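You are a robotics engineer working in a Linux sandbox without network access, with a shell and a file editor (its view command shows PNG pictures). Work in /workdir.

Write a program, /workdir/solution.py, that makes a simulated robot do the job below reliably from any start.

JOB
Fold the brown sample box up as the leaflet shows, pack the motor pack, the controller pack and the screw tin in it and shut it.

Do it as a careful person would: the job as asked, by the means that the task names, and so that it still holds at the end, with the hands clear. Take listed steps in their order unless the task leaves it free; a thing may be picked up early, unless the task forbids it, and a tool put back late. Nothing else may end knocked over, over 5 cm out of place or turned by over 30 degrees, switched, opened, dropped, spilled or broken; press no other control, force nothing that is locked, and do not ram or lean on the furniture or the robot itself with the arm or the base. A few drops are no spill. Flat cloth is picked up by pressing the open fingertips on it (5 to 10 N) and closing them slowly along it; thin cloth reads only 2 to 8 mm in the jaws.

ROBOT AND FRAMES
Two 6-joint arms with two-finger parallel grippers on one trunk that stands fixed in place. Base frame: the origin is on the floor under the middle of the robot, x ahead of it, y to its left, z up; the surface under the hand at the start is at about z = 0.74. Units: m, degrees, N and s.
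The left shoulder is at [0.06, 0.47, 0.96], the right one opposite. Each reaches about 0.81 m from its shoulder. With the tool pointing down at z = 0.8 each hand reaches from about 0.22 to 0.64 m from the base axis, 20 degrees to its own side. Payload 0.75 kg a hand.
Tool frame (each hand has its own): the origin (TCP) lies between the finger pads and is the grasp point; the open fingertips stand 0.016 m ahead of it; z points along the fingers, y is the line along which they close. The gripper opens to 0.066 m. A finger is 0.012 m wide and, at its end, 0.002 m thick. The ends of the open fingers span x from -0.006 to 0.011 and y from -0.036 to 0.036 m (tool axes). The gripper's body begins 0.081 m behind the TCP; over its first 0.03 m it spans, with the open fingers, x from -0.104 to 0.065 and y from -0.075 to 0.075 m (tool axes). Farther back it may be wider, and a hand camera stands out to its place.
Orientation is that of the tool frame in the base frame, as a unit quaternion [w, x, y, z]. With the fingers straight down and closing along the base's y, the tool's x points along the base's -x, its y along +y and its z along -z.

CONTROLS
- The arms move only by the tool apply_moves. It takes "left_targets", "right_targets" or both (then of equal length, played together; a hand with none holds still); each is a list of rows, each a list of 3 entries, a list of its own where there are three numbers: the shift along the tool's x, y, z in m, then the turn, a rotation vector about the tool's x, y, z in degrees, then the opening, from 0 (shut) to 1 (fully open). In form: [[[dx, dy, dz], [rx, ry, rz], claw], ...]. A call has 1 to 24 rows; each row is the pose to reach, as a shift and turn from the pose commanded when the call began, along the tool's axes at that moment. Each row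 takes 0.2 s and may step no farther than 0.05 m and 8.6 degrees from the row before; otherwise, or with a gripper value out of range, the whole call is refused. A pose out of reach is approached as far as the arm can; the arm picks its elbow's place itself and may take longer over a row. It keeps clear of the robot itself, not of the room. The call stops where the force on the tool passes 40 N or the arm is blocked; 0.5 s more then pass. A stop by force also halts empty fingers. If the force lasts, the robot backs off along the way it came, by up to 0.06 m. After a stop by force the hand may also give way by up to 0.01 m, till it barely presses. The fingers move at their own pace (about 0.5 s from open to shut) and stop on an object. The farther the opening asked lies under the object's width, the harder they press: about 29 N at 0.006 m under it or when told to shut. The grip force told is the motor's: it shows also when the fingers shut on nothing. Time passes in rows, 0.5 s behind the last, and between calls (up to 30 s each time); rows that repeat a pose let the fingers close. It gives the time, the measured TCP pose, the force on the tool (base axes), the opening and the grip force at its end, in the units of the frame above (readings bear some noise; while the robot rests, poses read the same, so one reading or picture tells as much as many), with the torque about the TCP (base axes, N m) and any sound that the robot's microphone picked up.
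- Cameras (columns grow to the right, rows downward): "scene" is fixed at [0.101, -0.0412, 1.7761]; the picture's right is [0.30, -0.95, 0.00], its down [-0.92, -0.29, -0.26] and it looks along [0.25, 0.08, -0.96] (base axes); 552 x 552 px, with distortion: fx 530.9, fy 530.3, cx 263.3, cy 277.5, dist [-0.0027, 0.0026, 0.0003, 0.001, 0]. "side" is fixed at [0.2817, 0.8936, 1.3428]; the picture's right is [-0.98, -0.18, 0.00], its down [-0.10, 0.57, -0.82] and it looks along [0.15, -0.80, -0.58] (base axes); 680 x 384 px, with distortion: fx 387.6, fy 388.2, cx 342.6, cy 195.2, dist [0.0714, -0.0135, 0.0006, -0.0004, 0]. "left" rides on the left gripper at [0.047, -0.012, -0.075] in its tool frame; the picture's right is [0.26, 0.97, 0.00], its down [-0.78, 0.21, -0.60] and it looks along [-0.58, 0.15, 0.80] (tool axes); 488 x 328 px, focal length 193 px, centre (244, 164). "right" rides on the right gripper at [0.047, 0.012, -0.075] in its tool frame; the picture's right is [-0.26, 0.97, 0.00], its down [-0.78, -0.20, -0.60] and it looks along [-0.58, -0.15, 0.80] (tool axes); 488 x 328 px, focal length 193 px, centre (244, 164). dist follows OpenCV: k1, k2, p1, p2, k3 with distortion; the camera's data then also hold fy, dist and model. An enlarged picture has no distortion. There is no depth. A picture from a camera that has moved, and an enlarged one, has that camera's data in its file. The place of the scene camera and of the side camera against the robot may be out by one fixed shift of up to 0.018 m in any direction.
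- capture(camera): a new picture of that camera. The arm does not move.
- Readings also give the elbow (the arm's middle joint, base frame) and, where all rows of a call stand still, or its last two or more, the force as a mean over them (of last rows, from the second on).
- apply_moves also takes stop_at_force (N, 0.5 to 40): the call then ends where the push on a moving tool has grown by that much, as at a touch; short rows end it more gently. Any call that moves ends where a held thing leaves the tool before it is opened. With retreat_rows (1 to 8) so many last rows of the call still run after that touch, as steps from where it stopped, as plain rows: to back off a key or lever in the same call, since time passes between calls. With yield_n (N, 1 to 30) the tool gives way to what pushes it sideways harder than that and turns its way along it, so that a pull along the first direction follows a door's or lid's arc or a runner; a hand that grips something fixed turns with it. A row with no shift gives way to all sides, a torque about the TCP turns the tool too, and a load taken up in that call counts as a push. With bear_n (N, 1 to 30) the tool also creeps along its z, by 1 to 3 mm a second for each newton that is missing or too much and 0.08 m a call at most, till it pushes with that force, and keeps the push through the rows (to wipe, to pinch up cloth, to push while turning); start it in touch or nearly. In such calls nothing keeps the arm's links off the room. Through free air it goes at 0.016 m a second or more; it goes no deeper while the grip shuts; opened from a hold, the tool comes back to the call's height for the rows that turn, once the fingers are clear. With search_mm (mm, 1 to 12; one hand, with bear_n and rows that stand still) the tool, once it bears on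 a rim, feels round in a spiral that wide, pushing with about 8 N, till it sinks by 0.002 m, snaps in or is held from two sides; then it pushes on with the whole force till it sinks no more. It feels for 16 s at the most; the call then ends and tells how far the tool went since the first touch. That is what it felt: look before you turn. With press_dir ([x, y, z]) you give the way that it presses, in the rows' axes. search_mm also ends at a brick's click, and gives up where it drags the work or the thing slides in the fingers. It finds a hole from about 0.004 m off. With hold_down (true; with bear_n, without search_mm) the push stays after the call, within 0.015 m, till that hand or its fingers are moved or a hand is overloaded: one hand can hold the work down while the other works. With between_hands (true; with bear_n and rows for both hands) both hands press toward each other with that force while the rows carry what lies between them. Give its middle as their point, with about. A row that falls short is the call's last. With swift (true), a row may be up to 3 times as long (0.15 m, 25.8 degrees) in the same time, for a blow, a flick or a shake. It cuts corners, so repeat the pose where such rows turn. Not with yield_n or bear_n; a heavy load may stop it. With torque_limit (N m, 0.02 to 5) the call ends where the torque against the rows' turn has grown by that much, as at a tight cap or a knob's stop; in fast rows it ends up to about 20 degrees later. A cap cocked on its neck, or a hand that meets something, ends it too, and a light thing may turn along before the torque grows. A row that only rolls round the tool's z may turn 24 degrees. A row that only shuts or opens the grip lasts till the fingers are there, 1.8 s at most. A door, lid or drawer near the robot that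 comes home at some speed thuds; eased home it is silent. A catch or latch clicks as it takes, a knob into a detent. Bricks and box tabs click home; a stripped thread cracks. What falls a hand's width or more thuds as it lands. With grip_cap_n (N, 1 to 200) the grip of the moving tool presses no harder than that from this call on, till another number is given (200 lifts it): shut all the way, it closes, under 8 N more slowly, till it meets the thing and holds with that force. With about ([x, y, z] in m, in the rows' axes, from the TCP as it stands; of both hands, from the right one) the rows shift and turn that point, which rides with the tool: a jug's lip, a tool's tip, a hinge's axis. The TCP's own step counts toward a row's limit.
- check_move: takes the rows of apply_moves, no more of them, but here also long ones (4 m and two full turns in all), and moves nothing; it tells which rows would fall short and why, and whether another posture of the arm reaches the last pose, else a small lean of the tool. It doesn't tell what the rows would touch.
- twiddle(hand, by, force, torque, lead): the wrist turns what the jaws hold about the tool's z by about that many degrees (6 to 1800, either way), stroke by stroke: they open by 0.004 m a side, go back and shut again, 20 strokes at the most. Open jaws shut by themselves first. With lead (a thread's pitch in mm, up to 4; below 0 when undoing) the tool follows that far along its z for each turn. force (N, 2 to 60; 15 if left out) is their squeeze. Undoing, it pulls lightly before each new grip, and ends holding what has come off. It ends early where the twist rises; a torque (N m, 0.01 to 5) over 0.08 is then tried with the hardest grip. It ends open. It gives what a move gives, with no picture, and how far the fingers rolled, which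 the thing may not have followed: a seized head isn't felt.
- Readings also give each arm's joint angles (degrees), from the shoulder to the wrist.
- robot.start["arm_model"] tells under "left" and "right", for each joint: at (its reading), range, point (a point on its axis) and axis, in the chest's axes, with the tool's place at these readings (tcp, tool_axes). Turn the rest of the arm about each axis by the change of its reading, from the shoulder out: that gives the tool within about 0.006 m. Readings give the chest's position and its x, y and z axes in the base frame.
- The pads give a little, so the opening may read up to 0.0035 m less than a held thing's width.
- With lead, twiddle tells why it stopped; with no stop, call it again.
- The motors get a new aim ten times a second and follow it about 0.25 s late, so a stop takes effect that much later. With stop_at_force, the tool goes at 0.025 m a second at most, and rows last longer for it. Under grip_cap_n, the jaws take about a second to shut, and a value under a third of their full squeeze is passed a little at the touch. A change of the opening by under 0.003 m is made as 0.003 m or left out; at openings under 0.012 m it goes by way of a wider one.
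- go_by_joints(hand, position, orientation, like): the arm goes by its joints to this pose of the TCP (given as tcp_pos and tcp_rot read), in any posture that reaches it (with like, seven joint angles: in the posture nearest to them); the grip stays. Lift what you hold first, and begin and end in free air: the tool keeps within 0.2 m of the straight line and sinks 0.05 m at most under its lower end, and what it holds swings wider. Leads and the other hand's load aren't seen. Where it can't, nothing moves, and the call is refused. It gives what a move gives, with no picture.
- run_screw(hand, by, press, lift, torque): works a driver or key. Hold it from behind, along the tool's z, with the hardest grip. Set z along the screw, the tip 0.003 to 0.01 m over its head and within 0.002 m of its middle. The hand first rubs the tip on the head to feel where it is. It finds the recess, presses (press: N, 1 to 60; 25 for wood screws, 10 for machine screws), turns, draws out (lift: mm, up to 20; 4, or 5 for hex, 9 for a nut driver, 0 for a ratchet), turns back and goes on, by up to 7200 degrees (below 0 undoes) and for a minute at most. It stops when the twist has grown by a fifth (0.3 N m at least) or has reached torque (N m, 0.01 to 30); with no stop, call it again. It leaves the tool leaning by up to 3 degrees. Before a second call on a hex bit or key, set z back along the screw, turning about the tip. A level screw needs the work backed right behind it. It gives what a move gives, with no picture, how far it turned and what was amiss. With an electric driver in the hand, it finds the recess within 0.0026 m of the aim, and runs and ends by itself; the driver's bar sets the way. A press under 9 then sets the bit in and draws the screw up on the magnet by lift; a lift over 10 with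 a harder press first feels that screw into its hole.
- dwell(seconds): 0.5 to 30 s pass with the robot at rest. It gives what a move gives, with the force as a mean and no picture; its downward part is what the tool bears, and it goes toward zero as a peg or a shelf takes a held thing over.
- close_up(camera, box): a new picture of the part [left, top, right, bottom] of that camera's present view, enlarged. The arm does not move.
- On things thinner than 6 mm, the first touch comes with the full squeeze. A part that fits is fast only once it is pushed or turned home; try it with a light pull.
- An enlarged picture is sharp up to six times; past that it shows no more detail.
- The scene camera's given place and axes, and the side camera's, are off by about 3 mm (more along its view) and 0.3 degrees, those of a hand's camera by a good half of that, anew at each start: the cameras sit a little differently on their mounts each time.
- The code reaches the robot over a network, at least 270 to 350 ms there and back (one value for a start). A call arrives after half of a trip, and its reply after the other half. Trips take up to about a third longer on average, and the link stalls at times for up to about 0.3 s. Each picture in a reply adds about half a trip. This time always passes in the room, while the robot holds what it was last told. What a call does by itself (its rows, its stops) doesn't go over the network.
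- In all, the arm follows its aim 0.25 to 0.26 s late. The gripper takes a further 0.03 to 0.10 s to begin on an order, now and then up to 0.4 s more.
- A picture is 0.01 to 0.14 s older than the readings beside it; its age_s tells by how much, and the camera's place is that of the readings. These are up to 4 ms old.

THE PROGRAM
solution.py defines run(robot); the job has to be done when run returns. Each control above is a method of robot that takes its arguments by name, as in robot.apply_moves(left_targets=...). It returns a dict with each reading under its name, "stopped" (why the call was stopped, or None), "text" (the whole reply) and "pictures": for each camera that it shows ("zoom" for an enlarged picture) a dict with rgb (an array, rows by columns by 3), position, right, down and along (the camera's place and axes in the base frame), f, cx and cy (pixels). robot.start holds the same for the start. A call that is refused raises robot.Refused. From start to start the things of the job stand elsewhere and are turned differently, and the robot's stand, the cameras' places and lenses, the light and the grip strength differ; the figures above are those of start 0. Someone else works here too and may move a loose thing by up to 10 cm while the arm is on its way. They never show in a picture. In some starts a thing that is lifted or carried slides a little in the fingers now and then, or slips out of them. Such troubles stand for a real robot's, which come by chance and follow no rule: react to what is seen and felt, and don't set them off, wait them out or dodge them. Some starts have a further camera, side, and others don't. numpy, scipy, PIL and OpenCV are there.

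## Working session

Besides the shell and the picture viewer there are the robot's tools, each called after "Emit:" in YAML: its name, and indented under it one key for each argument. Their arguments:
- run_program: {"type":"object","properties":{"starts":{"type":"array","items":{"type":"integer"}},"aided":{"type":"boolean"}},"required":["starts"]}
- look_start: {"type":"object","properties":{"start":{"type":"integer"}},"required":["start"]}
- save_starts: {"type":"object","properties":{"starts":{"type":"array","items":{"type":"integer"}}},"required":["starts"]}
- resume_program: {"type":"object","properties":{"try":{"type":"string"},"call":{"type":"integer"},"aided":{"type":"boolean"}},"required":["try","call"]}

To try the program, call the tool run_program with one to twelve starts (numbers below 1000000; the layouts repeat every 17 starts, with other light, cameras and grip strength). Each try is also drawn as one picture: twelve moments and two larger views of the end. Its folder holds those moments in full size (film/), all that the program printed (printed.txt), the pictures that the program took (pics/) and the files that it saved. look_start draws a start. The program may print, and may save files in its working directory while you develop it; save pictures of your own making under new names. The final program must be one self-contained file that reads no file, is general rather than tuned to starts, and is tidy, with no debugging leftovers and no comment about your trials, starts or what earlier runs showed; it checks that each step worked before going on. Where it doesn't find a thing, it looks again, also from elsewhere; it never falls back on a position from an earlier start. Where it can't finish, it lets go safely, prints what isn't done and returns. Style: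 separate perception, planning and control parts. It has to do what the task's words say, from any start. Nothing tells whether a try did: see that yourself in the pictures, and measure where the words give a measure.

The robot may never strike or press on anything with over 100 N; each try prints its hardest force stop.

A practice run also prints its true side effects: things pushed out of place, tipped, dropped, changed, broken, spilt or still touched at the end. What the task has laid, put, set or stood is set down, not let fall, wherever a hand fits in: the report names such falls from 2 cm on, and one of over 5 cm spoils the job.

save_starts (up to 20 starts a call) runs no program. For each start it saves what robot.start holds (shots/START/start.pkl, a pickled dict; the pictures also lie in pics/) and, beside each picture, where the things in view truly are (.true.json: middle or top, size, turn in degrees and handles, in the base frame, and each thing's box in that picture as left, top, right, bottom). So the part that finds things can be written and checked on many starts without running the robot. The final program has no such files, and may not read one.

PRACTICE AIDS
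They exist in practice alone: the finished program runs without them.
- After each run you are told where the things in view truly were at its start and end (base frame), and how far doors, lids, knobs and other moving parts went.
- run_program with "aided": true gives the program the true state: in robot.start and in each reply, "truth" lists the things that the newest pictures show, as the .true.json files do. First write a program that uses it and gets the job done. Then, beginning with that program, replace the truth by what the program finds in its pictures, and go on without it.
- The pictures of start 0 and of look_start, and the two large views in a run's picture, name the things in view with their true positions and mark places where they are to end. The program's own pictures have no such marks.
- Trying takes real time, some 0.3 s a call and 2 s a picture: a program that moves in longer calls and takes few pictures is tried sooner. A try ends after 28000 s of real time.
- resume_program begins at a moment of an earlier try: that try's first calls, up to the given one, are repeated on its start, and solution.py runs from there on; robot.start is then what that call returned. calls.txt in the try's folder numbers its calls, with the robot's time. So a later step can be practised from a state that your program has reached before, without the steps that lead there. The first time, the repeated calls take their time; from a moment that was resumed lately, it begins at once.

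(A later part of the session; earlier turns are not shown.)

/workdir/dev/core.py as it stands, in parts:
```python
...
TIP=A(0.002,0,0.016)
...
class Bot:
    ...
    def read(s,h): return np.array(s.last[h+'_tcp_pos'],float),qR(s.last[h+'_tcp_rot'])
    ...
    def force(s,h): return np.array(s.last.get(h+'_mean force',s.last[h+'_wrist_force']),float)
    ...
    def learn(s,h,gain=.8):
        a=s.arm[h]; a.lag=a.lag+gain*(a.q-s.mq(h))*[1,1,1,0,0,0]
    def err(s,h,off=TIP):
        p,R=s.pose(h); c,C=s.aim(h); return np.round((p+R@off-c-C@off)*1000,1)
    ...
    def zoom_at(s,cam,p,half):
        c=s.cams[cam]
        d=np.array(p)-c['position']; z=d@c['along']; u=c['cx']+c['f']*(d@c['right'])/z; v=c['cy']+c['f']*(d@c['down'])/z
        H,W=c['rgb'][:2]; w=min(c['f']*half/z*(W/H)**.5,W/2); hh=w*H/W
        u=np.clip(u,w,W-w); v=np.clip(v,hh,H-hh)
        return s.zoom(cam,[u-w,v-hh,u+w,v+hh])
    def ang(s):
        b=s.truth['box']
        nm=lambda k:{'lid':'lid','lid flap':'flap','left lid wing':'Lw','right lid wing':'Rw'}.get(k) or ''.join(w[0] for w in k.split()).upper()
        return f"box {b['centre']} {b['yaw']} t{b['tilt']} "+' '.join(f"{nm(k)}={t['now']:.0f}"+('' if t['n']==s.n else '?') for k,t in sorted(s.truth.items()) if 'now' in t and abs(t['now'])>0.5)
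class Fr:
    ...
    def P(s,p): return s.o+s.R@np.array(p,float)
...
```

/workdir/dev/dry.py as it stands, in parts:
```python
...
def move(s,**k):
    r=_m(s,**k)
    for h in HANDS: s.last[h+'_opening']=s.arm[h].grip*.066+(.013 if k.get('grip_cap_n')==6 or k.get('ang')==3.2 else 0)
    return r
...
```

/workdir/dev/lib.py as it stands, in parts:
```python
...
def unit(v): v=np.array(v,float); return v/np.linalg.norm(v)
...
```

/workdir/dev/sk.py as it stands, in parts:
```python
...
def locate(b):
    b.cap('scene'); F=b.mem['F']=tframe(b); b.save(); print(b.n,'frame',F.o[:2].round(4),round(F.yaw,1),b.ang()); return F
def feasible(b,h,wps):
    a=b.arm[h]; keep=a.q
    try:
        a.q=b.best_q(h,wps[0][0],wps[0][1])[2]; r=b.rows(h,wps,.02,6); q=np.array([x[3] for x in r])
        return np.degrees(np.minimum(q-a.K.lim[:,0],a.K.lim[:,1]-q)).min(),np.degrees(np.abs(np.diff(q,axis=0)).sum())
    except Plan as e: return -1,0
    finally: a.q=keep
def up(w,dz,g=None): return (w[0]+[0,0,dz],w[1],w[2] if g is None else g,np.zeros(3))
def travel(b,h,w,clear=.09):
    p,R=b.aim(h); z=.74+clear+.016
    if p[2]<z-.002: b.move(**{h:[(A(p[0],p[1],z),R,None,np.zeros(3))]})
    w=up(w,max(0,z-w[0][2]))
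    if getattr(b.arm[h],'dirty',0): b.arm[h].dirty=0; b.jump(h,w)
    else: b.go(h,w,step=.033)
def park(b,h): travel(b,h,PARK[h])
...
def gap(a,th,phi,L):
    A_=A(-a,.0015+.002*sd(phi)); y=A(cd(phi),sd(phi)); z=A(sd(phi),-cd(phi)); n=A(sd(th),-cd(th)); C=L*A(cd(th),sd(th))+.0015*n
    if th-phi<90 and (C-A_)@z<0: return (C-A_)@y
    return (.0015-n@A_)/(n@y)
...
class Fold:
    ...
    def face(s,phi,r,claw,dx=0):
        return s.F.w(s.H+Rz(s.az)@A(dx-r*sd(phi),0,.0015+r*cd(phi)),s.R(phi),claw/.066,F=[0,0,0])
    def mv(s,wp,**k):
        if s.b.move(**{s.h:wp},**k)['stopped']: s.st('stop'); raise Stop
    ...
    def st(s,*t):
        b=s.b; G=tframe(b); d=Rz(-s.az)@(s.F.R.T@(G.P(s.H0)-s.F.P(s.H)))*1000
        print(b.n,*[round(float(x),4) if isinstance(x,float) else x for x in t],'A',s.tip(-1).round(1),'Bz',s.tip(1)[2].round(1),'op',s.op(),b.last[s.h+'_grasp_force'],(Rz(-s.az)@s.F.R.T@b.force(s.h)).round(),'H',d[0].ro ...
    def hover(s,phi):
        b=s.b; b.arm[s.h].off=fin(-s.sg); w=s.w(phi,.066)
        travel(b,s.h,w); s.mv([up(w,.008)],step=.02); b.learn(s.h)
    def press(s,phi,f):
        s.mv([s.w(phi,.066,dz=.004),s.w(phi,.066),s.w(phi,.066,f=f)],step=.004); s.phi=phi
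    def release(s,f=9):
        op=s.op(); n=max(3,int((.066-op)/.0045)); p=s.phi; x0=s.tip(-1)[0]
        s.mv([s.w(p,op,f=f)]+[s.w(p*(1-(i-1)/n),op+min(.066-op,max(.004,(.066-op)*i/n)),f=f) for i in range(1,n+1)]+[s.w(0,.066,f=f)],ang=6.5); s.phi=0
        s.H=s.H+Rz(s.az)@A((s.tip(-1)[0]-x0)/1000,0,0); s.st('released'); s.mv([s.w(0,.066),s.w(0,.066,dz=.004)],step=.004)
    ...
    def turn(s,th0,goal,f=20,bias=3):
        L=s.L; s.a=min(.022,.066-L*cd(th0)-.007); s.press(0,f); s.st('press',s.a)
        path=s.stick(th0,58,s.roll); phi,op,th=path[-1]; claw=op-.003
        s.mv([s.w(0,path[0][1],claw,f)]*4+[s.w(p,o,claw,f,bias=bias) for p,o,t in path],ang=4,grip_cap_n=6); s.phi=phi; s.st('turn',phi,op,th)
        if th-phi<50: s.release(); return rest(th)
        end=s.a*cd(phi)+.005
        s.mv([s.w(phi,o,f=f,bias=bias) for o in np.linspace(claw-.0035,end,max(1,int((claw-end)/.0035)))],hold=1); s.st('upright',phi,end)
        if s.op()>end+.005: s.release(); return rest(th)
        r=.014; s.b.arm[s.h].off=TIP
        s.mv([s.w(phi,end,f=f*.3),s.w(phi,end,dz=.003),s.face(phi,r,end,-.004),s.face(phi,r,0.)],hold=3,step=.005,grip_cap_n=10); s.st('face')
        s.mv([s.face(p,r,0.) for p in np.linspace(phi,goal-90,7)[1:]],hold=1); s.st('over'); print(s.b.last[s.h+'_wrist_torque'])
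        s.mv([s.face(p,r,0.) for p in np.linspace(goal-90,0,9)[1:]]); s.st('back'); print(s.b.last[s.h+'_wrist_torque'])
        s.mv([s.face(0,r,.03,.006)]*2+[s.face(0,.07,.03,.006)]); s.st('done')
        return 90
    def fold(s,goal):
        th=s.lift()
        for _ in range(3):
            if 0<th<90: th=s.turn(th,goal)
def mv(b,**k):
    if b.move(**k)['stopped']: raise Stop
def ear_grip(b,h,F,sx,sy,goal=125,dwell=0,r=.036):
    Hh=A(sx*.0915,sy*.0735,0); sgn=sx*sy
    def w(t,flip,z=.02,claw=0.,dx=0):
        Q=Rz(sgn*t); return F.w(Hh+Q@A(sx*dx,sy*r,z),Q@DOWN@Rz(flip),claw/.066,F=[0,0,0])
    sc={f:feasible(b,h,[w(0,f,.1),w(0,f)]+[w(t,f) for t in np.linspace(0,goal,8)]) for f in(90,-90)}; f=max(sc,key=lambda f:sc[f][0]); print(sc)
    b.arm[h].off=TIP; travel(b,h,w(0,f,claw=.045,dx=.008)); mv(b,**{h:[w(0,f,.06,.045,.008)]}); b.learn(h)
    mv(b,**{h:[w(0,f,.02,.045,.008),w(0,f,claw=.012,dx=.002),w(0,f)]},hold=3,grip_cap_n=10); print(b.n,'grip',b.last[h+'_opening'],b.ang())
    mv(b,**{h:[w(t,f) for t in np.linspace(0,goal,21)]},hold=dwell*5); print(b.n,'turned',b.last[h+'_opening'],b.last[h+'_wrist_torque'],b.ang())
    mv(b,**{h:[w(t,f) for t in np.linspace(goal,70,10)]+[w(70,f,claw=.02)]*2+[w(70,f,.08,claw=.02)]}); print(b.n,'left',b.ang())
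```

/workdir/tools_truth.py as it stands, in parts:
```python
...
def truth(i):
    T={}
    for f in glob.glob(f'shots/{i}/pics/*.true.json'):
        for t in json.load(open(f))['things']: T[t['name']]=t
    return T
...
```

```bash
cd /workdir; sed -i 's/^def rest(th): .*/def rest(th): return max(0,.555*th-4.7)/' dev/sk.py; cat >> dev/sk.py <<'E'
def roll_over(b,h,F,hinge,az,L,th0,goals,name,span=.04):
    Hh=A(*hinge,0)
    def w(t,flip,d=0,f=0):
        u=A(cd(t),0,sd(t)); n=A(sd(t),0,-cd(t))*.0015*np.clip((t-90)/20,-1,1)
        return F.w(Hh+Rz(az)@(A(0,0,.0015)+L*u+n+[0,0,d]),Rz(az)@DOWN@Rz(flip),span/.066,F=Rz(az)@(-f*unit(u+[0,0,.7])))
    sc={f:feasible(b,h,[w(th0,f,.05)]+[w(t,f) for t in np.linspace(th0,175,8)]) for f in(0,180)}; f=max(sc,key=lambda f:sc[f][0])
    b.arm[h].off=TIP
    for g in goals:
        travel(b,h,w(th0,f,.01)); mv(b,**{h:[w(th0,f,.01)]}); b.learn(h)
        mv(b,**{h:[w(th0,f),w(th0,f,f=6)]},step=.005); print(b.n,'top',b.force(h),b.err(h),b.ang())
        mv(b,**{h:[w(t,f,f=6) for t in np.arange(th0,g+.1,5)]},hold=1); print(b.n,'over',g,b.force(h),b.err(h),b.ang())
        mv(b,**{h:[w(t,f,d=(g-t)*.0001) for t in np.linspace(g,th0,10)]+[w(th0,f,.04)]}); print(b.n,'back',b.ang()); F=locate(b); th0=b.truth[name]['now']
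E
cat > solution.py <<'E'
import sys; sys.path.insert(0,'/workdir/dev')
from sk import *
def run(robot):
    b=Bot(robot,('029_start0',109)); F=b.mem['F']=Fr((.408,.0578),26.5)
    Fold(b,'left',F,(.0885,.211),0,.0395,name='right lid wing').fold(140); F=locate(b)
    roll_over(b,'left',F,(.0885,.211),0,.0395,max(60,b.truth['right lid wing']['now']),(152,165,178),'right lid wing')
E
python3 dev/dry.py 0
```

```text
dry ok
```

Emit:
resume_program:
  try: "029_start0"
  call: 109
  aided: true

```text
start 0: the program ran to its end; ended at 358 s after 39 calls; force stops 0; side effects: none; picture: runs/030_start0/film.png
truly, at the start (base frame, m): brown sample box middle [0.382, 0.159, 0.741], turned 25.0 degrees; motor pack middle [0.466, -0.169, 0.751], turned -46.0 degrees; brown sample box inside top [0.381, 0.16, 0.743], turned 25.0 degrees; controller pack middle [0.306, -0.26, 0.75], turned -6.0 degrees; screw tin middle [0.634, -0.077, 0.75], turned 50.0 degrees; brown sample box left front ear middle [0.32, 0.017, 0.741], turned to -0.0 degrees (shut 90.0, open 0.0); brown sample box left side middle [0.276, 0.11, 0.741], turned to 0.0 degrees (shut 90.0, open 0.0); brown sample box front wall middle [0.424, 0.067, 0.741], turned to -0.0 degrees (shut 90.0, open 0.0); brown sample box wall top middle [0.436, 0.041, 0.741], turned to -0.0 degrees (shut 90.0, open 0.0); brown sample box inner wall middle [0.448, 0.016, 0.741], turned to -0.0 degrees (shut 90.0, open 0.0); brown sample box left back ear middle [0.234, 0.201, 0.741], turned to 0.0 degrees (shut 90.0, open 0.0); brown sample box back wall middle [0.339, 0.25, 0.741], turned to -0.0 degrees (shut 90.0, open 0.0); brown sample box right front ear middle [0.53, 0.114, 0.741], turned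 to -0.0 degrees (shut 90.0, open 0.0); brown sample box right side middle [0.487, 0.207, 0.741], turned to 0.0 degrees (shut 90.0, open 0.0); brown sample box right back ear middle [0.445, 0.299, 0.741], turned to 0.0 degrees (shut 90.0, open 0.0); brown sample box left lid wing middle [0.202, 0.296, 0.741], turned to 0.0 degrees (shut 90.0, open 0.0)
truly, at the end (base frame, m): brown sample box middle [0.393, 0.024, 0.742], turned 45.0 degrees; motor pack middle [0.52, -0.263, 0.751], turned -90.0 degrees; brown sample box inside top [0.391, 0.025, 0.743], turned 45.0 degrees; controller pack middle [0.306, -0.26, 0.75], turned -6.0 degrees; screw tin middle [0.634, -0.077, 0.75], turned 50.0 degrees; brown sample box right lid wing middle [0.32, 0.235, 0.757], turned to 53.6 degrees (shut 90.0, open 0.0); brown sample box right back ear middle [0.386, 0.144, 0.772], turned to 52.3 degrees (shut 90.0, open 0.0); brown sample box lid middle [0.253, 0.163, 0.742], turned to 0.0 degrees (shut 90.0, open 0.0); brown sample box lid flap middle [0.189, 0.228, 0.742], turned to 0.1 degrees (shut 90.0, open 0.0); brown sample box back wall middle [0.321, 0.095, 0.742], turned to -0.0 degrees (shut 90.0, open 0.0); brown sample box right side middle [0.464, 0.095, 0.764], turned to 68.0 degrees (shut 90.0, open 0.0); brown sample box left back ear middle [0.274, 0.03, 0.773], turned to 56.9 degrees (shut 90.0, open 0.0); brown sample box left lid wing middle [0.176, 0.091, 0.742], turned to 0.3 degrees (shut 90.0, open 0.0); brown sample box left front ear middle [0.394, -0.12, 0.764], turned to 0.0 degrees (shut 90.0, open 0.0); brown sample box left side middle [0.321, -0.048, 0.764], turned to 67.9 degrees (shut 90.0, open 0.0); brown sample box right front ear middle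 [0.536, 0.022, 0.764], turned to 0.0 degrees (shut 90.0, open 0.0)
truly, parts that move: brown sample box left front ear turns from 90 (shut) to 0 (open) degrees: -0 at the start, -0 to -0 on the way, 0 at the end; brown sample box left side turns from 90 (shut) to 0 (open) degrees: 0 at the start, 0 to 91.3 on the way, 67.9 at the end; brown sample box front wall turns from 90 (shut) to 0 (open) degrees: -0 at the start, -0 to 0.3 on the way, 0.1 at the end; brown sample box wall top turns from 90 (shut) to 0 (open) degrees: -0 at the start, -0 to -0 on the way, -0 at the end; brown sample box inner wall turns from 90 (shut) to 0 (open) degrees: -0 at the start, -0 to -0 on the way, -0 at the end; brown sample box left back ear turns from 90 (shut) to 0 (open) degrees: 0 at the start, 0 to 111.2 on the way, 56.9 at the end; brown sample box back wall turns from 90 (shut) to 0 (open) degrees: -0 at the start, -0.2 to 0.5 on the way, -0 at the end; brown sample box right front ear turns from 90 (shut) to 0 (open) degrees: -0 at the start, -0 to -0 on the way, 0 at the end
fold flip 1 [38, -1]
114 pinch A [-18.6   0.9   2.7] Bz 1.0 op 0.0585 8.2 [ 4. -4. 17.] H -0.2 yaw 0.0 TH 0.9
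116 lift 67.0 0.0473 0.0195 A [-21.7   3.2   3.6] Bz 36.7 op 0.0485 5.4 [ 3.  2. 32.] H -5.7 yaw 0.7 TH 63.6
117 released A [-19.5   1.9   2.8] Bz 2.9 op 0.0659 0.1 [-1.  2. 12.] H -3.0 yaw 0.7 TH 30.6
119 press 0.022 A [-23.6  -0.1   2.7] Bz 2.7 op 0.0659 0.1 [ 4. -3. 29.] H -3.0 yaw 0.7 TH 30.6
120 turn 35.0269 0.0375 92.485 A [-23.5   1.5   3.9] Bz 25.0 op 0.0366 8.0 [ 2. -1. 25.] H -3.0 yaw 0.8 TH 90.8
121 upright 35.0269 0.023 A [-23.5   1.6   3.2] Bz 16.9 op 0.0237 0.0 [ 5. -2. 23.] H -3.0 yaw 0.8 TH 111.8
122 face A [-12.2  -1.9  10.6] Bz 15.9 op 0.0092 4.2 [-1.  2.  2.] H -6.7 yaw -0.6 TH 107.5
123 over A [-13.8  -1.2   8.5] Bz 10.5 op 0.0026 10.4 [-0.  2.  3.] H -4.5 yaw -0.2 TH 136.7
[-0.1, 0.12, -0.04]
124 back A [-1.7  0.5 14.5] Bz 14.5 op 0.0022 10.1 [-3.  3.  1.] H -0.4 yaw -0.6 TH 88.8
[-0.01, -0.05, -0.01]
125 done A [-9.9 -0.7 71.1] Bz 71.0 op 0.0303 0.1 [-1. -0. -4.] H -0.5 yaw -0.6 TH 73.0
126 frame [0.4026 0.06  ] 25.9 box [0.403, 0.06, 0.742] 26.0 t0 LBE=57 LS=68 RBE=52 Rw=73 RS=68
130 top [ 3.4 -0.2 10.6] [2.8 1.9 0.5] box [0.403, 0.06, 0.742] 26.0 t0 LBE=57 LS=68 RBE=52 Rw=70 RS=68
131 over 152 [1.9 0.1 3.9] [ 4.5  4.2 -0.8] box [0.395, 0.034, 0.742] 38.0 t0 LBE=57 LS=68 RBE=52 Rw=30 RS=68
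132 back box [0.396, 0.032, 0.742] 38.0 t0 LBE=57 LS=68 RBE=52 Rw=54 RS=68
133 frame [0.396  0.0324] 38.0 box [0.396, 0.032, 0.742] 38.0 t0 LBE=57 LS=68 RBE=52 Rw=54 RS=68
137 top [1.5 0.3 3.2] [-4.6  1.  -3.6] box [0.395, 0.031, 0.742] 40.0 t0 LBE=57 LS=68 RBE=52 Rw=44 RS=68
138 over 165 [0.2 0.2 0.9] [ 1.   5.7 -3.4] box [0.394, 0.03, 0.742] 41.0 t0 LBE=57 LS=68 RBE=52 Rw=54 RS=68
139 back box [0.394, 0.03, 0.742] 41.0 t0 LBE=57 LS=68 RBE=52 Rw=54 RS=68
140 frame [0.394  0.0301] 41.0 box [0.394, 0.03, 0.742] 41.0 t0 LBE=57 LS=68 RBE=52 Rw=54 RS=68
144 top [2.4 0.1 2.6] [-3.7  1.1 -4.3] box [0.394, 0.028, 0.742] 43.0 t0 LBE=57 LS=68 RBE=52 Rw=42 RS=68
146 over 178 [-0.1  2.   6.2] [ 2.2  8.3 -4.3] box [0.393, 0.025, 0.742] 45.0 t0 LBE=57 LS=68 RBE=52 Rw=54 RS=68
147 back box [0.393, 0.024, 0.742] 45.0 t0 LBE=57 LS=68 RBE=52 Rw=54 RS=68
148 frame [0.3925 0.0237] 45.0 box [0.393, 0.024, 0.742] 45.0 t0 LBE=57 LS=68 RBE=52 Rw=54 RS=68
```

```bash
cd /workdir; python3 - <<'E'
s=open('dev/sk.py').read()
i=s.index("        end=s.a*cd(phi)+.005"); j=s.index("    def fold(s,goal):")
s=s[:i]+'''        a=s.a; op=claw; wp=[]; p0=phi; roll=s.roll+1; top=90+roll+np.degrees(np.arcsin((a*cd(roll)-.0015)/L))
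        for t in np.arange(th,125,.5):
            phi=np.clip(t-62,p0,roll); d=gap(a,t,phi,L)
            if op-d>=.0032: op=d
            elif phi-s.phi<4: continue
            wp.append(s.w(phi,op,f=f,bias=bias)); s.phi=phi
        end=gap(a,top,roll,L); s.phi=roll
        s.mv(wp+[s.w(roll,(op+end)/2,end-.003,f,bias=bias),s.w(roll,end,end-.003,f,bias=bias)],ang=5,hold=4,grip_cap_n=16); s.st('over',end,top)
        s.release(); return 90
    def flatten(s,th0,f=20,bias=3,low=5):
        L=s.L; s.a=a=L+.005; phi=22; s.mv([s.w(phi,.066,dz=.006)]); s.press(phi,f); s.st('press')
        s.mv([s.w(phi,o,f=f,bias=bias) for o in np.linspace(.0625,.028,9)]+[s.w(p,.028,f=f) for p in np.linspace(phi,low,6)],hold=2,grip_cap_n=20); s.st('flat')
        s.mv([s.w(phi,.028,f=9)],ang=5); s.phi=phi
        s.mv([s.w(phi,o,f=9) for o in np.linspace(.033,.066,7)]+[s.w(phi,.066),s.w(phi,.066,dz=.004)]); s.st('released')
'''+s[j:]
s=s.replace("def ear_grip(b,h,F,sx,sy,goal=125,dwell=0,r=.036):","def ear_grip(b,h,F,sx,sy,goal=125,dwell=0,r=.036,press=0):")
s=s.replace("claw/.066,F=[0,0,0])\n    sc={f:feasible(b,h,[w(0,f,.1)","claw/.066,F=[0,0,-press*np.clip((t-40)/30,0,1)*(claw==0)])\n    sc={f:feasible(b,h,[w(0,f,.1)")
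s=s.replace("[w(0,f,.02,.045,.008),w(0,f,claw=.012,dx=.002),w(0,f)]},hold=3,grip_cap_n=10)","[w(0,f,.02,.045,.008),w(0,f,claw=.012,dx=.002),w(0,f,claw=.012)]},hold=1,grip_cap_n=200); mv(b,**{h:[w(0,f)]},grip_cap_n=12)")
s=s[:s.index('def roll_over(')]+'''
def carry(b,h,F,G,sx,Y=0.):
    def w(F,flip,z=.02,claw=0.,dx=0): return F.w([sx*(.0915+dx),Y,z],DOWN@Rz(flip),claw/.066,F=[0,0,0])
    Fs=[Fr(F.o[:2]+(G.o[:2]-F.o[:2])*t,F.yaw+(G.yaw-F.yaw)*t) for t in np.linspace(0,1,6)]
    sc={f:feasible(b,h,[w(F,f,.1)]+[w(H,f) for H in Fs]) for f in(90,-90)}; f=max(sc,key=lambda f:sc[f][0])
    b.arm[h].off=TIP; travel(b,h,w(F,f,claw=.045,dx=.006)); mv(b,**{h:[w(F,f,.06,.045,.006)]}); b.learn(h)
    mv(b,**{h:[w(F,f,.02,.045,.006),w(F,f,claw=.012,dx=.002),w(F,f,claw=.012)]},hold=1,grip_cap_n=200); mv(b,**{h:[w(F,f)]},grip_cap_n=14)
    mv(b,**{h:[w(H,f) for H in Fs]},step=.015,ang=3,hold=1)
    mv(b,**{h:[w(G,f,claw=.03,dx=.005)]*3+[w(G,f,.08,.03,.005)]})
'''
open('dev/sk.py','w').write(s)
E
cat > solution.py <<'E'
import sys; sys.path.insert(0,'/workdir/dev')
from sk import *
def run(robot):
    b=Bot(robot,('021_start0',50)); F=b.mem['F']=Fr((.3904,.109),20.3)
    Fold(b,'left',F,(.0915,.02),0,.0493,name='right side').fold(137); F=locate(b)
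    Fold(b,'left',F,(-.0915,.02),180,.0493,name='left side').fold(137); F=locate(b)
    ear_grip(b,'left',F,-1,1,130,press=5); F=locate(b)
    ear_grip(b,'left',F,1,1,130,press=10); F=locate(b)
    carry(b,'left',F,Fr((.39,.04),-5),-1); park(b,'left'); F=locate(b)
E
python3 dev/dry.py 0
```

```text
dry ok
```

Emit:
resume_program:
  try: "021_start0"
  call: 50
  aided: true

```text
start 0: the program crashed; ended at 132 s after 11 calls; force stops 0; side effects: sample box is still touched; sample box right side is still touched; picture: runs/031_start0/film.png
truly, at the start (base frame, m): brown sample box middle [0.382, 0.159, 0.741], turned 25.0 degrees; motor pack middle [0.466, -0.169, 0.751], turned -46.0 degrees; brown sample box inside top [0.381, 0.16, 0.743], turned 25.0 degrees; controller pack middle [0.306, -0.26, 0.75], turned -6.0 degrees; screw tin middle [0.634, -0.077, 0.75], turned 50.0 degrees; brown sample box left front ear middle [0.32, 0.017, 0.741], turned to -0.0 degrees (shut 90.0, open 0.0); brown sample box left side middle [0.276, 0.11, 0.741], turned to 0.0 degrees (shut 90.0, open 0.0); brown sample box front wall middle [0.424, 0.067, 0.741], turned to -0.0 degrees (shut 90.0, open 0.0); brown sample box wall top middle [0.436, 0.041, 0.741], turned to -0.0 degrees (shut 90.0, open 0.0); brown sample box inner wall middle [0.448, 0.016, 0.741], turned to -0.0 degrees (shut 90.0, open 0.0); brown sample box left back ear middle [0.234, 0.201, 0.741], turned to 0.0 degrees (shut 90.0, open 0.0); brown sample box back wall middle [0.339, 0.25, 0.741], turned to -0.0 degrees (shut 90.0, open 0.0); brown sample box right front ear middle [0.53, 0.114, 0.741], turned to -0.0 degrees (shut 90.0, open 0.0); brown sample box right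 side middle [0.487, 0.207, 0.741], turned to 0.0 degrees (shut 90.0, open 0.0); brown sample box right back ear middle [0.445, 0.299, 0.741], turned to 0.0 degrees (shut 90.0, open 0.0); brown sample box left lid wing middle [0.202, 0.296, 0.741], turned to 0.0 degrees (shut 90.0, open 0.0)
truly, at the end (base frame, m): brown sample box middle [0.388, 0.109, 0.741], turned 21.0 degrees; motor pack middle [0.52, -0.263, 0.751], turned -90.0 degrees; brown sample box inside top [0.387, 0.11, 0.743], turned 21.0 degrees; controller pack middle [0.306, -0.26, 0.75], turned -6.0 degrees; screw tin middle [0.634, -0.077, 0.75], turned 50.0 degrees; brown sample box right side middle [0.477, 0.143, 0.766], turned to 79.8 degrees (shut 90.0, open 0.0); brown sample box right back ear middle [0.441, 0.237, 0.766], turned to 0.1 degrees (shut 90.0, open 0.0); brown sample box right front ear middle [0.514, 0.048, 0.766], turned to 0.0 degrees (shut 90.0, open 0.0); brown sample box back wall middle [0.351, 0.203, 0.742], turned to 0.0 degrees (shut 90.0, open 0.0); brown sample box front wall middle [0.424, 0.014, 0.742], turned to 0.0 degrees (shut 90.0, open 0.0); brown sample box wall top middle [0.434, -0.012, 0.742], turned to -0.0 degrees (shut 90.0, open 0.0); brown sample box right lid wing middle [0.414, 0.334, 0.742], turned to 0.0 degrees (shut 90.0, open 0.0); brown sample box inner wall middle [0.444, -0.037, 0.742], turned to -0.0 degrees (shut 90.0, open 0.0); brown sample box lid middle [0.317, 0.293, 0.742], turned to -0.0 degrees (shut 90.0, open 0.0); brown sample box left side middle [0.279, 0.067, 0.742], turned to 0.0 degrees (shut 90.0, open 0.0); brown sample box left back ear middle [0.243, 0.161, 0.742], turned to 0.1 degrees (shut 90.0, open 0.0)
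truly, parts that move: brown sample box left front ear turns from 90 (shut) to 0 (open) degrees: -0 at the start, -0 to -0 on the way, 0 at the end; brown sample box left side turns from 90 (shut) to 0 (open) degrees: 0 at the start, 0 to 0 on the way, 0 at the end; brown sample box front wall turns from 90 (shut) to 0 (open) degrees: -0 at the start, -0 to -0 on the way, 0 at the end; brown sample box wall top turns from 90 (shut) to 0 (open) degrees: -0 at the start, -0 to -0 on the way, -0 at the end; brown sample box inner wall turns from 90 (shut) to 0 (open) degrees: -0 at the start, -0 to -0 on the way, -0 at the end; brown sample box left back ear turns from 90 (shut) to 0 (open) degrees: 0 at the start, 0 to 0.1 on the way, 0.1 at the end; brown sample box back wall turns from 90 (shut) to 0 (open) degrees: -0 at the start, -0 to -0 on the way, 0 at the end; brown sample box right front ear turns from 90 (shut) to 0 (open) degrees: -0 at the start, -0 to -0 on the way, 0 at the end
fold flip 1 [19, -1]
55 pinch A [-9.1  1.   3.5] Bz 1.7 op 0.0585 7.8 [ 4. -4. 22.] H -0.2 yaw -0.0 TH 0.3
57 lift 53.0 0.0526 0.0097 A [-9.3  2.6  3.9] Bz 39.9 op 0.0533 4.9 [ 3.  1. 31.] H -0.3 yaw 0.6 TH 54.1
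58 released A [-9.7  1.5  3.8] Bz 3.9 op 0.0659 0.3 [-4.  5. 16.] H -1.8 yaw 0.6 TH 24.8
60 press 0.0142 A [-12.   -0.4   3.6] Bz 3.6 op 0.0655 0.1 [ 2. -0. 31.] H -1.4 yaw 0.5 TH 24.8
STOP 61 stopped in row 19 (left hand): the held thing left the tool; the commanded pose is now the measured one
61 stop A [-13.1   1.8   4.4] Bz 35.3 op 0.0444 0.7 [ 0. -0.  3.] H -3.0 yaw 0.8 TH 79.8
Traceback (most recent call last):
  File "solution.py", line 5, in run
    Fold(b,'left',F,(.0915,.02),0,.0493,name='right side').fold(137); F=locate(b)
    ~~~~~~~~~~~~~~~~~~~~~~~~~~~~~~~~~~~~~~~~~~~~~~~~~~~~~~~~~~~^^^^^
  File "/workdir/dev/sk.py", line 131, in fold
    if 0<th<90: th=s.turn(th,goal)
                   ~~~~~~^^^^^^^^^
  File "/workdir/dev/sk.py", line 112, in turn
    s.mv([s.w(0,path[0][1],claw,f)]*4+[s.w(p,o,claw,f,bias=bias) for p,o,t in path],ang=4,grip_cap_n=6); s.phi=phi; s.st('turn',phi,op,th)
    ~~~~^^^^^^^^^^^^^^^^^^^^^^^^^^^^^^^^^^^^^^^^^^^^^^^^^^^^^^^^^^^^^^^^^^^^^^^^^^^^^^^^^^^^^^^^^^^^^^^
  File "/workdir/dev/sk.py", line 73, in mv
    if s.b.move(**{s.h:wp},**k)['stopped']: s.st('stop'); raise Stop
                                                          ^^^^^^^^^^
sk.Stop
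```

```bash
cd /workdir; head -16 runs/031_start0/printed.txt | cut -c1-200
```

```text
fold flip 1 [19, -1]
55 pinch A [-9.1  1.   3.5] Bz 1.7 op 0.0585 7.8 [ 4. -4. 22.] H -0.2 yaw -0.0 TH 0.3
57 lift 53.0 0.0526 0.0097 A [-9.3  2.6  3.9] Bz 39.9 op 0.0533 4.9 [ 3.  1. 31.] H -0.3 yaw 0.6 TH 54.1
58 released A [-9.7  1.5  3.8] Bz 3.9 op 0.0659 0.3 [-4.  5. 16.] H -1.8 yaw 0.6 TH 24.8
60 press 0.0142 A [-12.   -0.4   3.6] Bz 3.6 op 0.0655 0.1 [ 2. -0. 31.] H -1.4 yaw 0.5 TH 24.8
STOP 61 stopped in row 19 (left hand): the held thing left the tool; the commanded pose is now the measured one
61 stop A [-13.1   1.8   4.4] Bz 35.3 op 0.0444 0.7 [ 0. -0.  3.] H -3.0 yaw 0.8 TH 79.8
Traceback (most recent call last):
  File "solution.py", line 5, in run
    Fold(b,'left',F,(.0915,.02),0,.0493,name='right side').fold(137); F=locate(b)
    ~~~~~~~~~~~~~~~~~~~~~~~~~~~~~~~~~~~~~~~~~~~~~~~~~~~~~~~~~~~^^^^^
  File "/workdir/dev/sk.py", line 131, in fold
```

```bash
cd /workdir; python3 - <<'E'
s=open('dev/sk.py').read()
s=s.replace("""        if s.b.move(**{s.h:wp},**k)['stopped']: s.st('stop'); raise Stop
""","""        r=s.b.move(**{s.h:wp},**k)['stopped']
        if r: s.st('stop')
        if r and 'held thing' not in r: raise Stop
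""")
s=s.replace("phi,op,th=path[-1]; claw=op-.003\n","phi,op,th=path[-1]; claw=op-(.003 if th-phi>=50 else .009)\n")
s=s.replace("        L=s.L; s.a=min(.022,.066-L*cd(th0)-.007); s.press(0,f)","        L=s.L; s.a=min(.026,.066-L*cd(th0)-.006)\n        if getattr(s.b.arm[s.h],'dirty',0): s.hover(0)\n        s.press(0,f)")
open('dev/sk.py','w').write(s)
E
python3 dev/dry.py 0
```

```text
dry ok
```

Emit:
resume_program:
  try: "021_start0"
  call: 50
  aided: true

```text
start 0: the program crashed; ended at 261 s after 59 calls; force stops 0; side effects: none; picture: runs/032_start0/film.png
truly, at the start (base frame, m): brown sample box middle [0.382, 0.159, 0.741], turned 25.0 degrees; motor pack middle [0.466, -0.169, 0.751], turned -46.0 degrees; brown sample box inside top [0.381, 0.16, 0.743], turned 25.0 degrees; controller pack middle [0.306, -0.26, 0.75], turned -6.0 degrees; screw tin middle [0.634, -0.077, 0.75], turned 50.0 degrees; brown sample box left front ear middle [0.32, 0.017, 0.741], turned to -0.0 degrees (shut 90.0, open 0.0); brown sample box left side middle [0.276, 0.11, 0.741], turned to 0.0 degrees (shut 90.0, open 0.0); brown sample box front wall middle [0.424, 0.067, 0.741], turned to -0.0 degrees (shut 90.0, open 0.0); brown sample box wall top middle [0.436, 0.041, 0.741], turned to -0.0 degrees (shut 90.0, open 0.0); brown sample box inner wall middle [0.448, 0.016, 0.741], turned to -0.0 degrees (shut 90.0, open 0.0); brown sample box left back ear middle [0.234, 0.201, 0.741], turned to 0.0 degrees (shut 90.0, open 0.0); brown sample box back wall middle [0.339, 0.25, 0.741], turned to -0.0 degrees (shut 90.0, open 0.0); brown sample box right front ear middle [0.53, 0.114, 0.741], turned to -0.0 degrees (shut 90.0, open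 0.0); brown sample box right side middle [0.487, 0.207, 0.741], turned to 0.0 degrees (shut 90.0, open 0.0); brown sample box right back ear middle [0.445, 0.299, 0.741], turned to 0.0 degrees (shut 90.0, open 0.0); brown sample box left lid wing middle [0.202, 0.296, 0.741], turned to 0.0 degrees (shut 90.0, open 0.0)
truly, at the end (base frame, m): brown sample box middle [0.456, 0.045, 0.742], turned 54.0 degrees; motor pack middle [0.52, -0.263, 0.751], turned -90.0 degrees; brown sample box inside top [0.454, 0.046, 0.743], turned 54.0 degrees; controller pack middle [0.306, -0.26, 0.75], turned -6.0 degrees; screw tin middle [0.634, -0.077, 0.75], turned 50.0 degrees; brown sample box right back ear middle [0.428, 0.172, 0.768], turned to 27.6 degrees (shut 90.0, open 0.0); brown sample box right side middle [0.514, 0.124, 0.765], turned to 75.3 degrees (shut 90.0, open 0.0); brown sample box back wall middle [0.374, 0.105, 0.742], turned to -0.1 degrees (shut 90.0, open 0.0); brown sample box right lid wing middle [0.357, 0.249, 0.742], turned to 0.1 degrees (shut 90.0, open 0.0); brown sample box lid middle [0.297, 0.162, 0.741], turned to 0.0 degrees (shut 90.0, open 0.0); brown sample box left back ear middle [0.339, 0.036, 0.771], turned to 55.5 degrees (shut 90.0, open 0.0); brown sample box right front ear middle [0.596, 0.063, 0.765], turned to -1.0 degrees (shut 90.0, open 0.0); brown sample box left side middle [0.398, -0.034, 0.765], turned to 75.0 degrees (shut 90.0, open 0.0); brown sample box lid flap middle [0.223, 0.216, 0.742], turned to 0.0 degrees (shut 90.0, open 0.0); brown sample box left lid wing middle [0.232, 0.079, 0.742], turned to 0.0 degrees (shut 90.0, open 0.0); brown sample box front wall middle [0.537, -0.015, 0.742], turned to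 0.1 degrees (shut 90.0, open 0.0)
truly, parts that move: brown sample box left front ear turns from 90 (shut) to 0 (open) degrees: -0 at the start, -12.2 to -0 on the way, -2.2 at the end; brown sample box left side turns from 90 (shut) to 0 (open) degrees: 0 at the start, 0 to 140.9 on the way, 75 at the end; brown sample box front wall turns from 90 (shut) to 0 (open) degrees: -0 at the start, -0 to 0.1 on the way, 0.1 at the end; brown sample box wall top turns from 90 (shut) to 0 (open) degrees: -0 at the start, -0 to -0 on the way, -0 at the end; brown sample box inner wall turns from 90 (shut) to 0 (open) degrees: -0 at the start, -0 to -0 on the way, -0 at the end; brown sample box left back ear turns from 90 (shut) to 0 (open) degrees: 0 at the start, -12.2 to 111.9 on the way, 55.5 at the end; brown sample box back wall turns from 90 (shut) to 0 (open) degrees: -0 at the start, -0.1 to 0.8 on the way, -0.1 at the end; brown sample box right front ear turns from 90 (shut) to 0 (open) degrees: -0 at the start, -14.5 to -0 on the way, -1 at the end
5
{90: (np.float64(27.067837274991227), np.float64(191.46141703502042)), -90: (-1, 0)}
103 grip 0.0019 box [0.368, 0.078, 0.742] 5.0 t0 LBE=56 LFE=-2? LS=75 RBE=-1 RFE=-1 RS=89
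105 turned 0.0033 [-0.05, 0.02, -0.21] box [0.466, 0.046, 0.741] 57.0 t0 LBE=56 LFE=-2? LS=75 RBE=70 RFE=-1 RS=92
107 left box [0.456, 0.045, 0.742] 54.0 t0 LBE=56 LFE=-2? LS=75 RBE=28 RFE=-1 RS=75
108 frame [0.4556 0.045 ] 53.7 box [0.456, 0.045, 0.742] 54.0 t0 LBE=56 LFE=-2? LS=75 RBE=28 RFE=-1 RS=75
Traceback (most recent call last):
  File "/workdir/dev/core.py", line 115, in go
    q=s.rows(h,[w],.03,7)[-1][3]
      ~~~~~~^^^^^^^^^^^^^
  File "/workdir/dev/core.py", line 68, in rows
    if e>5e-4 or marg<1 or np.abs(q2-q).max()>.7: raise Plan(f'{h} cannot reach {p+(t-p)*i/n} e={e:.4f} q={np.degrees(q2).round()} from {np.degrees(q).round()}')
                                                  ^^^^^^^^^^^^^^^^^^^^^^^^^^^^^^^^^^^^^^^^^^^^^^^^^^^^^^^^^^^^^^^^^^^^^^^^^^^^^^^^^^^^^^^^^^^^^^^^^^^^^^^^^^^^^^^
core.Plan: left cannot reach [ 0.3995 -0.0348  0.846 ] e=0.0086 q=[ 55.  70.   2.   2. 108.  21.] from [53. 59. 35.  2. 87. 22.]

During handling of the above exception, another exception occurred:

Traceback (most recent call last):
  File "solution.py", line 9, in run
    carry(b,'left',F,Fr((.39,.04),-5),-1); park(b,'left'); F=locate(b)
    ~~~~~^^^^^^^^^^^^^^^^^^^^^^^^^^^^^^^^
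  File "/workdir/dev/sk.py", line 152, in carry
    b.arm[h].off=TIP; travel(b,h,w(F,f,claw=.045,dx=.006)); mv(b,**{h:[w(F,f,.06,.045,.006)]}); b.learn(h)
                      ~~~~~~^^^^^^^^^^^^^^^^^^^^^^^^^^^^^^
  File "/workdir/dev/sk.py", line 27, in travel
    else: b.go(h,w,step=.033)
          ~~~~^^^^^^^^^^^^^^^
  File "/workdir/dev/core.py", line 118, in go
    except Plan: s.jump(h,w)
                 ~~~~~~^^^^^
  File "/workdir/dev/core.py", line 108, in jump
    m,M,q=s.best_q(h,w[0],w[1]); x=Rot.from_matrix(M).as_quat(); d=np.degrees(q)
          ~~~~~~~~^^^^^^^^^^^^^
  File "/workdir/dev/core.py", line 105, in best_q
    if best is None: raise Plan(f'{h} no posture for {p} {R}')
                     ^^^^^^^^^^^^^^^^^^^^^^^^^^^^^^^^^^^^^^^^^
core.Plan: left no posture for [ 0.3995 -0.0348  0.846 ] [[-0.8063  0.5916  0.    ]
 [ 0.5916  0.8063  0.    ]
 [ 0.      0.     -1.    ]]
```

```bash
cd /workdir; head -14 runs/032_start0/printed.txt | cut -c1-200
```

```text
fold flip 1 [19, -1]
55 pinch A [-8.8  2.   3.5] Bz 1.5 op 0.0585 7.7 [ 4. -4. 22.] H -0.2 yaw -0.0 TH 0.4
57 lift 53.0 0.0526 0.0097 A [-9.7  4.   3.9] Bz 39.9 op 0.0533 5.5 [ 3.  2. 32.] H -0.6 yaw 0.7 TH 54.0
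58 released A [-9.7  2.7  3.7] Bz 3.9 op 0.0648 0.4 [-4.  5. 16.] H -1.8 yaw 0.7 TH 25.3
60 press 0.0152 A [-12.4   0.    3.6] Bz 3.6 op 0.064 0.1 [ 4. -3. 31.] H -1.2 yaw 0.5 TH 25.3
61 turn 42.9697 0.0481 80.715 A [-14.2   2.8   4.1] Bz 34.3 op 0.0444 5.6 [ 3. -2. 25.] H -3.4 yaw 1.1 TH 79.9
62 released A [-14.2   1.8   3.8] Bz 4.2 op 0.0659 0.1 [-2.  4. 15.] H -4.0 yaw 0.8 TH 39.7
64 press 0.0223 A [-22.2   0.1   3.5] Bz 3.6 op 0.0655 0.1 [ 2. -0. 29.] H -4.0 yaw 0.8 TH 39.7
65 turn 26.8064 0.0452 84.0968 A [-22.9   0.7   3.9] Bz 22.8 op 0.0422 0.0 [ 5. -6. 17.] H -4.2 yaw 0.8 TH 82.5
66 over 0.0099 151.8127 A [-22.7   1.5   4.3] Bz 12.2 op 0.0111 15.7 [ 3. -2. 25.] H -3.9 yaw 0.8 TH 141.9
67 released A [-22.7   0.4   3.6] Bz 3.3 op 0.0659 0.1 [-3.  5. 16.] H -4.7 yaw 1.2 TH 75.2
69 frame [0.385  0.1084] 21.5 box [0.385, 0.108, 0.742] 22.0 t0 RBE=-1 RFE=-1 RS=75
fold flip -1 [-1, 18]
74 pinch A [-10.5  -1.    2.6] Bz 0.3 op 0.0577 7.9 [ 1.  0. 31.] H -0.1 yaw -0.0 TH 0.2
```

```bash
cd /workdir; sed -n 15,30p runs/032_start0/printed.txt | cut -c1-200
```

```text
76 lift 53.0 0.052 0.0089 A [-7.4 -1.2  4.4] Bz 39.7 op 0.0518 6.3 [ 7. -7. 30.] H 1.5 yaw -0.2 TH 52.9
77 released A [-8.9 -1.2  3. ] Bz 3.2 op 0.0659 0.0 [-1.  5.  5.] H -2.7 yaw -0.1 TH 24.5
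79 press 0.0152 A [-16.9  -2.    2.7] Bz 2.6 op 0.0659 0.1 [ 1. -4. 28.] H -2.4 yaw -0.2 TH 24.5
80 turn 42.9697 0.0481 80.715 A [-17.3  -1.8   4.5] Bz 35.0 op 0.0451 6.3 [ 2. -4. 25.] H -2.4 yaw -0.2 TH 81.3
81 released A [-17.3  -2.1   2.8] Bz 3.2 op 0.0659 0.1 [-3.  5.  4.] H -3.6 yaw -0.2 TH 40.4
83 press 0.0223 A [-22.7  -1.5   2.7] Bz 2.6 op 0.0659 0.1 [ 1.  1. 27.] H -3.7 yaw -0.3 TH 40.4
84 turn 26.8064 0.0452 84.0968 A [-22.5  -1.4   3.6] Bz 22.0 op 0.0414 0.1 [ 2. -2. 24.] H -3.7 yaw -0.3 TH 81.5
85 over 0.0099 151.8127 A [-21.6  -2.2   3.7] Bz 11.2 op 0.0104 17.0 [ 4. -4. 27.] H -3.2 yaw -0.4 TH 140.9
86 released A [-21.6  -3.    2.9] Bz 3.0 op 0.0659 0.5 [-0.  3.  4.] H -3.8 yaw -0.6 TH 75.2
88 frame [0.3874 0.1116] 20.9 box [0.387, 0.112, 0.742] 21.0 t0 LBE=-2 LFE=-2 LS=75 RBE=-1 RFE=-1? RS=75
{90: (np.float64(30.963401090427286), np.float64(195.51168904353165)), -90: (np.float64(7.637115529041252), np.float64(200.54414922174308))}
93 grip 0.0022 box [0.386, 0.108, 0.742] 20.0 t1 BW=1 LFE=-2 LS=90 RBE=-1 RFE=-1? RS=75
95 turned 0.0022 [0.01, 0.05, 0.06] box [0.37, 0.081, 0.741] 4.0 t0 LBE=112 LFE=-2 LS=92 RBE=-1 RFE=-1? RS=75
97 left box [0.369, 0.081, 0.742] 4.0 t0 LBE=56 LFE=-2 LS=76 RBE=-1 RFE=-1? RS=75
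98 frame [0.369  0.0812] 3.8 box [0.369, 0.081, 0.742] 4.0 t0 LBE=56 LFE=-2 LS=76 RBE=-1 RFE=-1? RS=75
{90: (np.float64(27.067837274991227), np.float64(191.46141703502042)), -90: (-1, 0)}
```

```bash
cd /workdir; cat >> dev/sk.py <<'E'
def sound(r): return [l for l in r['text'].split('\n') if 'sound' in l or 'heard' in l or 'click' in l]
def anchor(b,h,F,p,R,f=18):
    b.arm[h].off=TIP; w=F.w([*p,.003+.003],R,0.)
    travel(b,h,w); mv(b,**{h:[up(w,.012)]}); b.learn(h); mv(b,**{h:[up(w,0),(*w[:3],A(0,0,-f))]},step=.005); print(b.n,'anchor',b.force(h),b.err(h))
def front(b,F,h='right'):
    def w(y,z,t,op,flip,finger=1,claw=None,f=0):
        R=Rx(t)@DOWN@Rz(flip); sg=1 if flip==0 else -1
        return F.w([0,y/1000-.0765,z/1000],R,(op if claw is None else claw)/66,A(.002,sg*finger*op/2000,.016),F=[0,f,0])
    def path(fl):
        return [[w(-115,12,42,0,fl)],[w(-113,3,42,0,fl),w(-99,3,42,0,fl),w(-88,12,42,0,fl)],[w(-70,28,42,0,fl),w(-45,36,42,0,fl)],[w(-20,37,42,0,fl),w(-3,36,42,0,fl,f=3)],
          [w(-2,64,40,0,fl,f=3),w(12,72,40,14,fl,f=3),w(24,68,37,30,fl,f=3)],[w(30,56,32,38,fl,f=3)],[w(29,42,22,33,fl,f=3),w(24,28,12,26,fl,f=3)],[w(17,18,3,18.5,fl,f=3)],[w(9,15,0,10,fl,claw=5)]]
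    sc={f:feasible(b,h,sum(path(f),[])) for f in(0,180)}; fl=max(sc,key=lambda f:sc[f][0]); print(sc)
    b.arm[h].off=TIP; P=path(fl); travel(b,h,P[0][0])
    for i,seg in enumerate(P):
        r=b.move(**{h:seg},step=.006,ang=4,hold=3*(i==8),grip_cap_n=25 if i==8 else 200)
        if i==0: b.learn(h)
        print(b.n,i,b.err(h),b.force(h).round(),b.last[h+'_opening'],sound(r),b.ang())
        if i in(3,5,7): b.zoom_at('side',F.P([0,-.07,.03]),.1)
        if r['stopped']: break
    b.move(**{h:[w(15,15,0,24,fl)]*2+[w(15,90,0,24,fl)]}); print(b.ang())
E
cat > solution.py <<'E'
import sys; sys.path.insert(0,'/workdir/dev')
from sk import *
def run(robot):
    b=Bot(robot,('032_start0',98)); F=b.mem['F']=Fr((.369,.0812),3.8)
    ear_grip(b,'left',F,1,1,110); F=locate(b)
    G=Fr((.39,.03),-8); carry(b,'left',F,G,-1); b.mem['F']=G; park(b,'left'); F=locate(b)
    ear_grip(b,'right',F,1,-1,110); F=locate(b)
    ear_grip(b,'right',F,-1,-1,110); F=locate(b)
    for roll in(44,35,25): Fold(b,'right',F,(0,-.133),-90,.046,roll=roll,name='inner wall')
E
python3 dev/dry.py 0 -v | tail -12 | cut -c1-150
```

```text
{90: (-1, 0), -90: (np.float64(11.3509705791121), np.float64(172.99362124055025))}
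118 grip 0.0 box [0.382, 0.159, 0.741] 25.0 t0 
119 turned 0.0 [-0.02, 0.01, 0.04] box [0.382, 0.159, 0.741] 25.0 t0 
120 left box [0.382, 0.159, 0.741] 25.0 t0 
{90: (np.float64(13.781950297603798), np.float64(177.6779243336484)), -90: (np.float64(24.049961189212226), np.float64(172.49493670128663))}
125 grip 0.0 box [0.382, 0.159, 0.741] 25.0 t0 
126 turned 0.0 [-0.02, 0.01, 0.04] box [0.382, 0.159, 0.741] 25.0 t0 
127 left box [0.382, 0.159, 0.741] 25.0 t0 
fold flip 1 [-1, -1]
fold flip 1 [-1, -1]
fold flip 1 [9, 9]
dry ok
```

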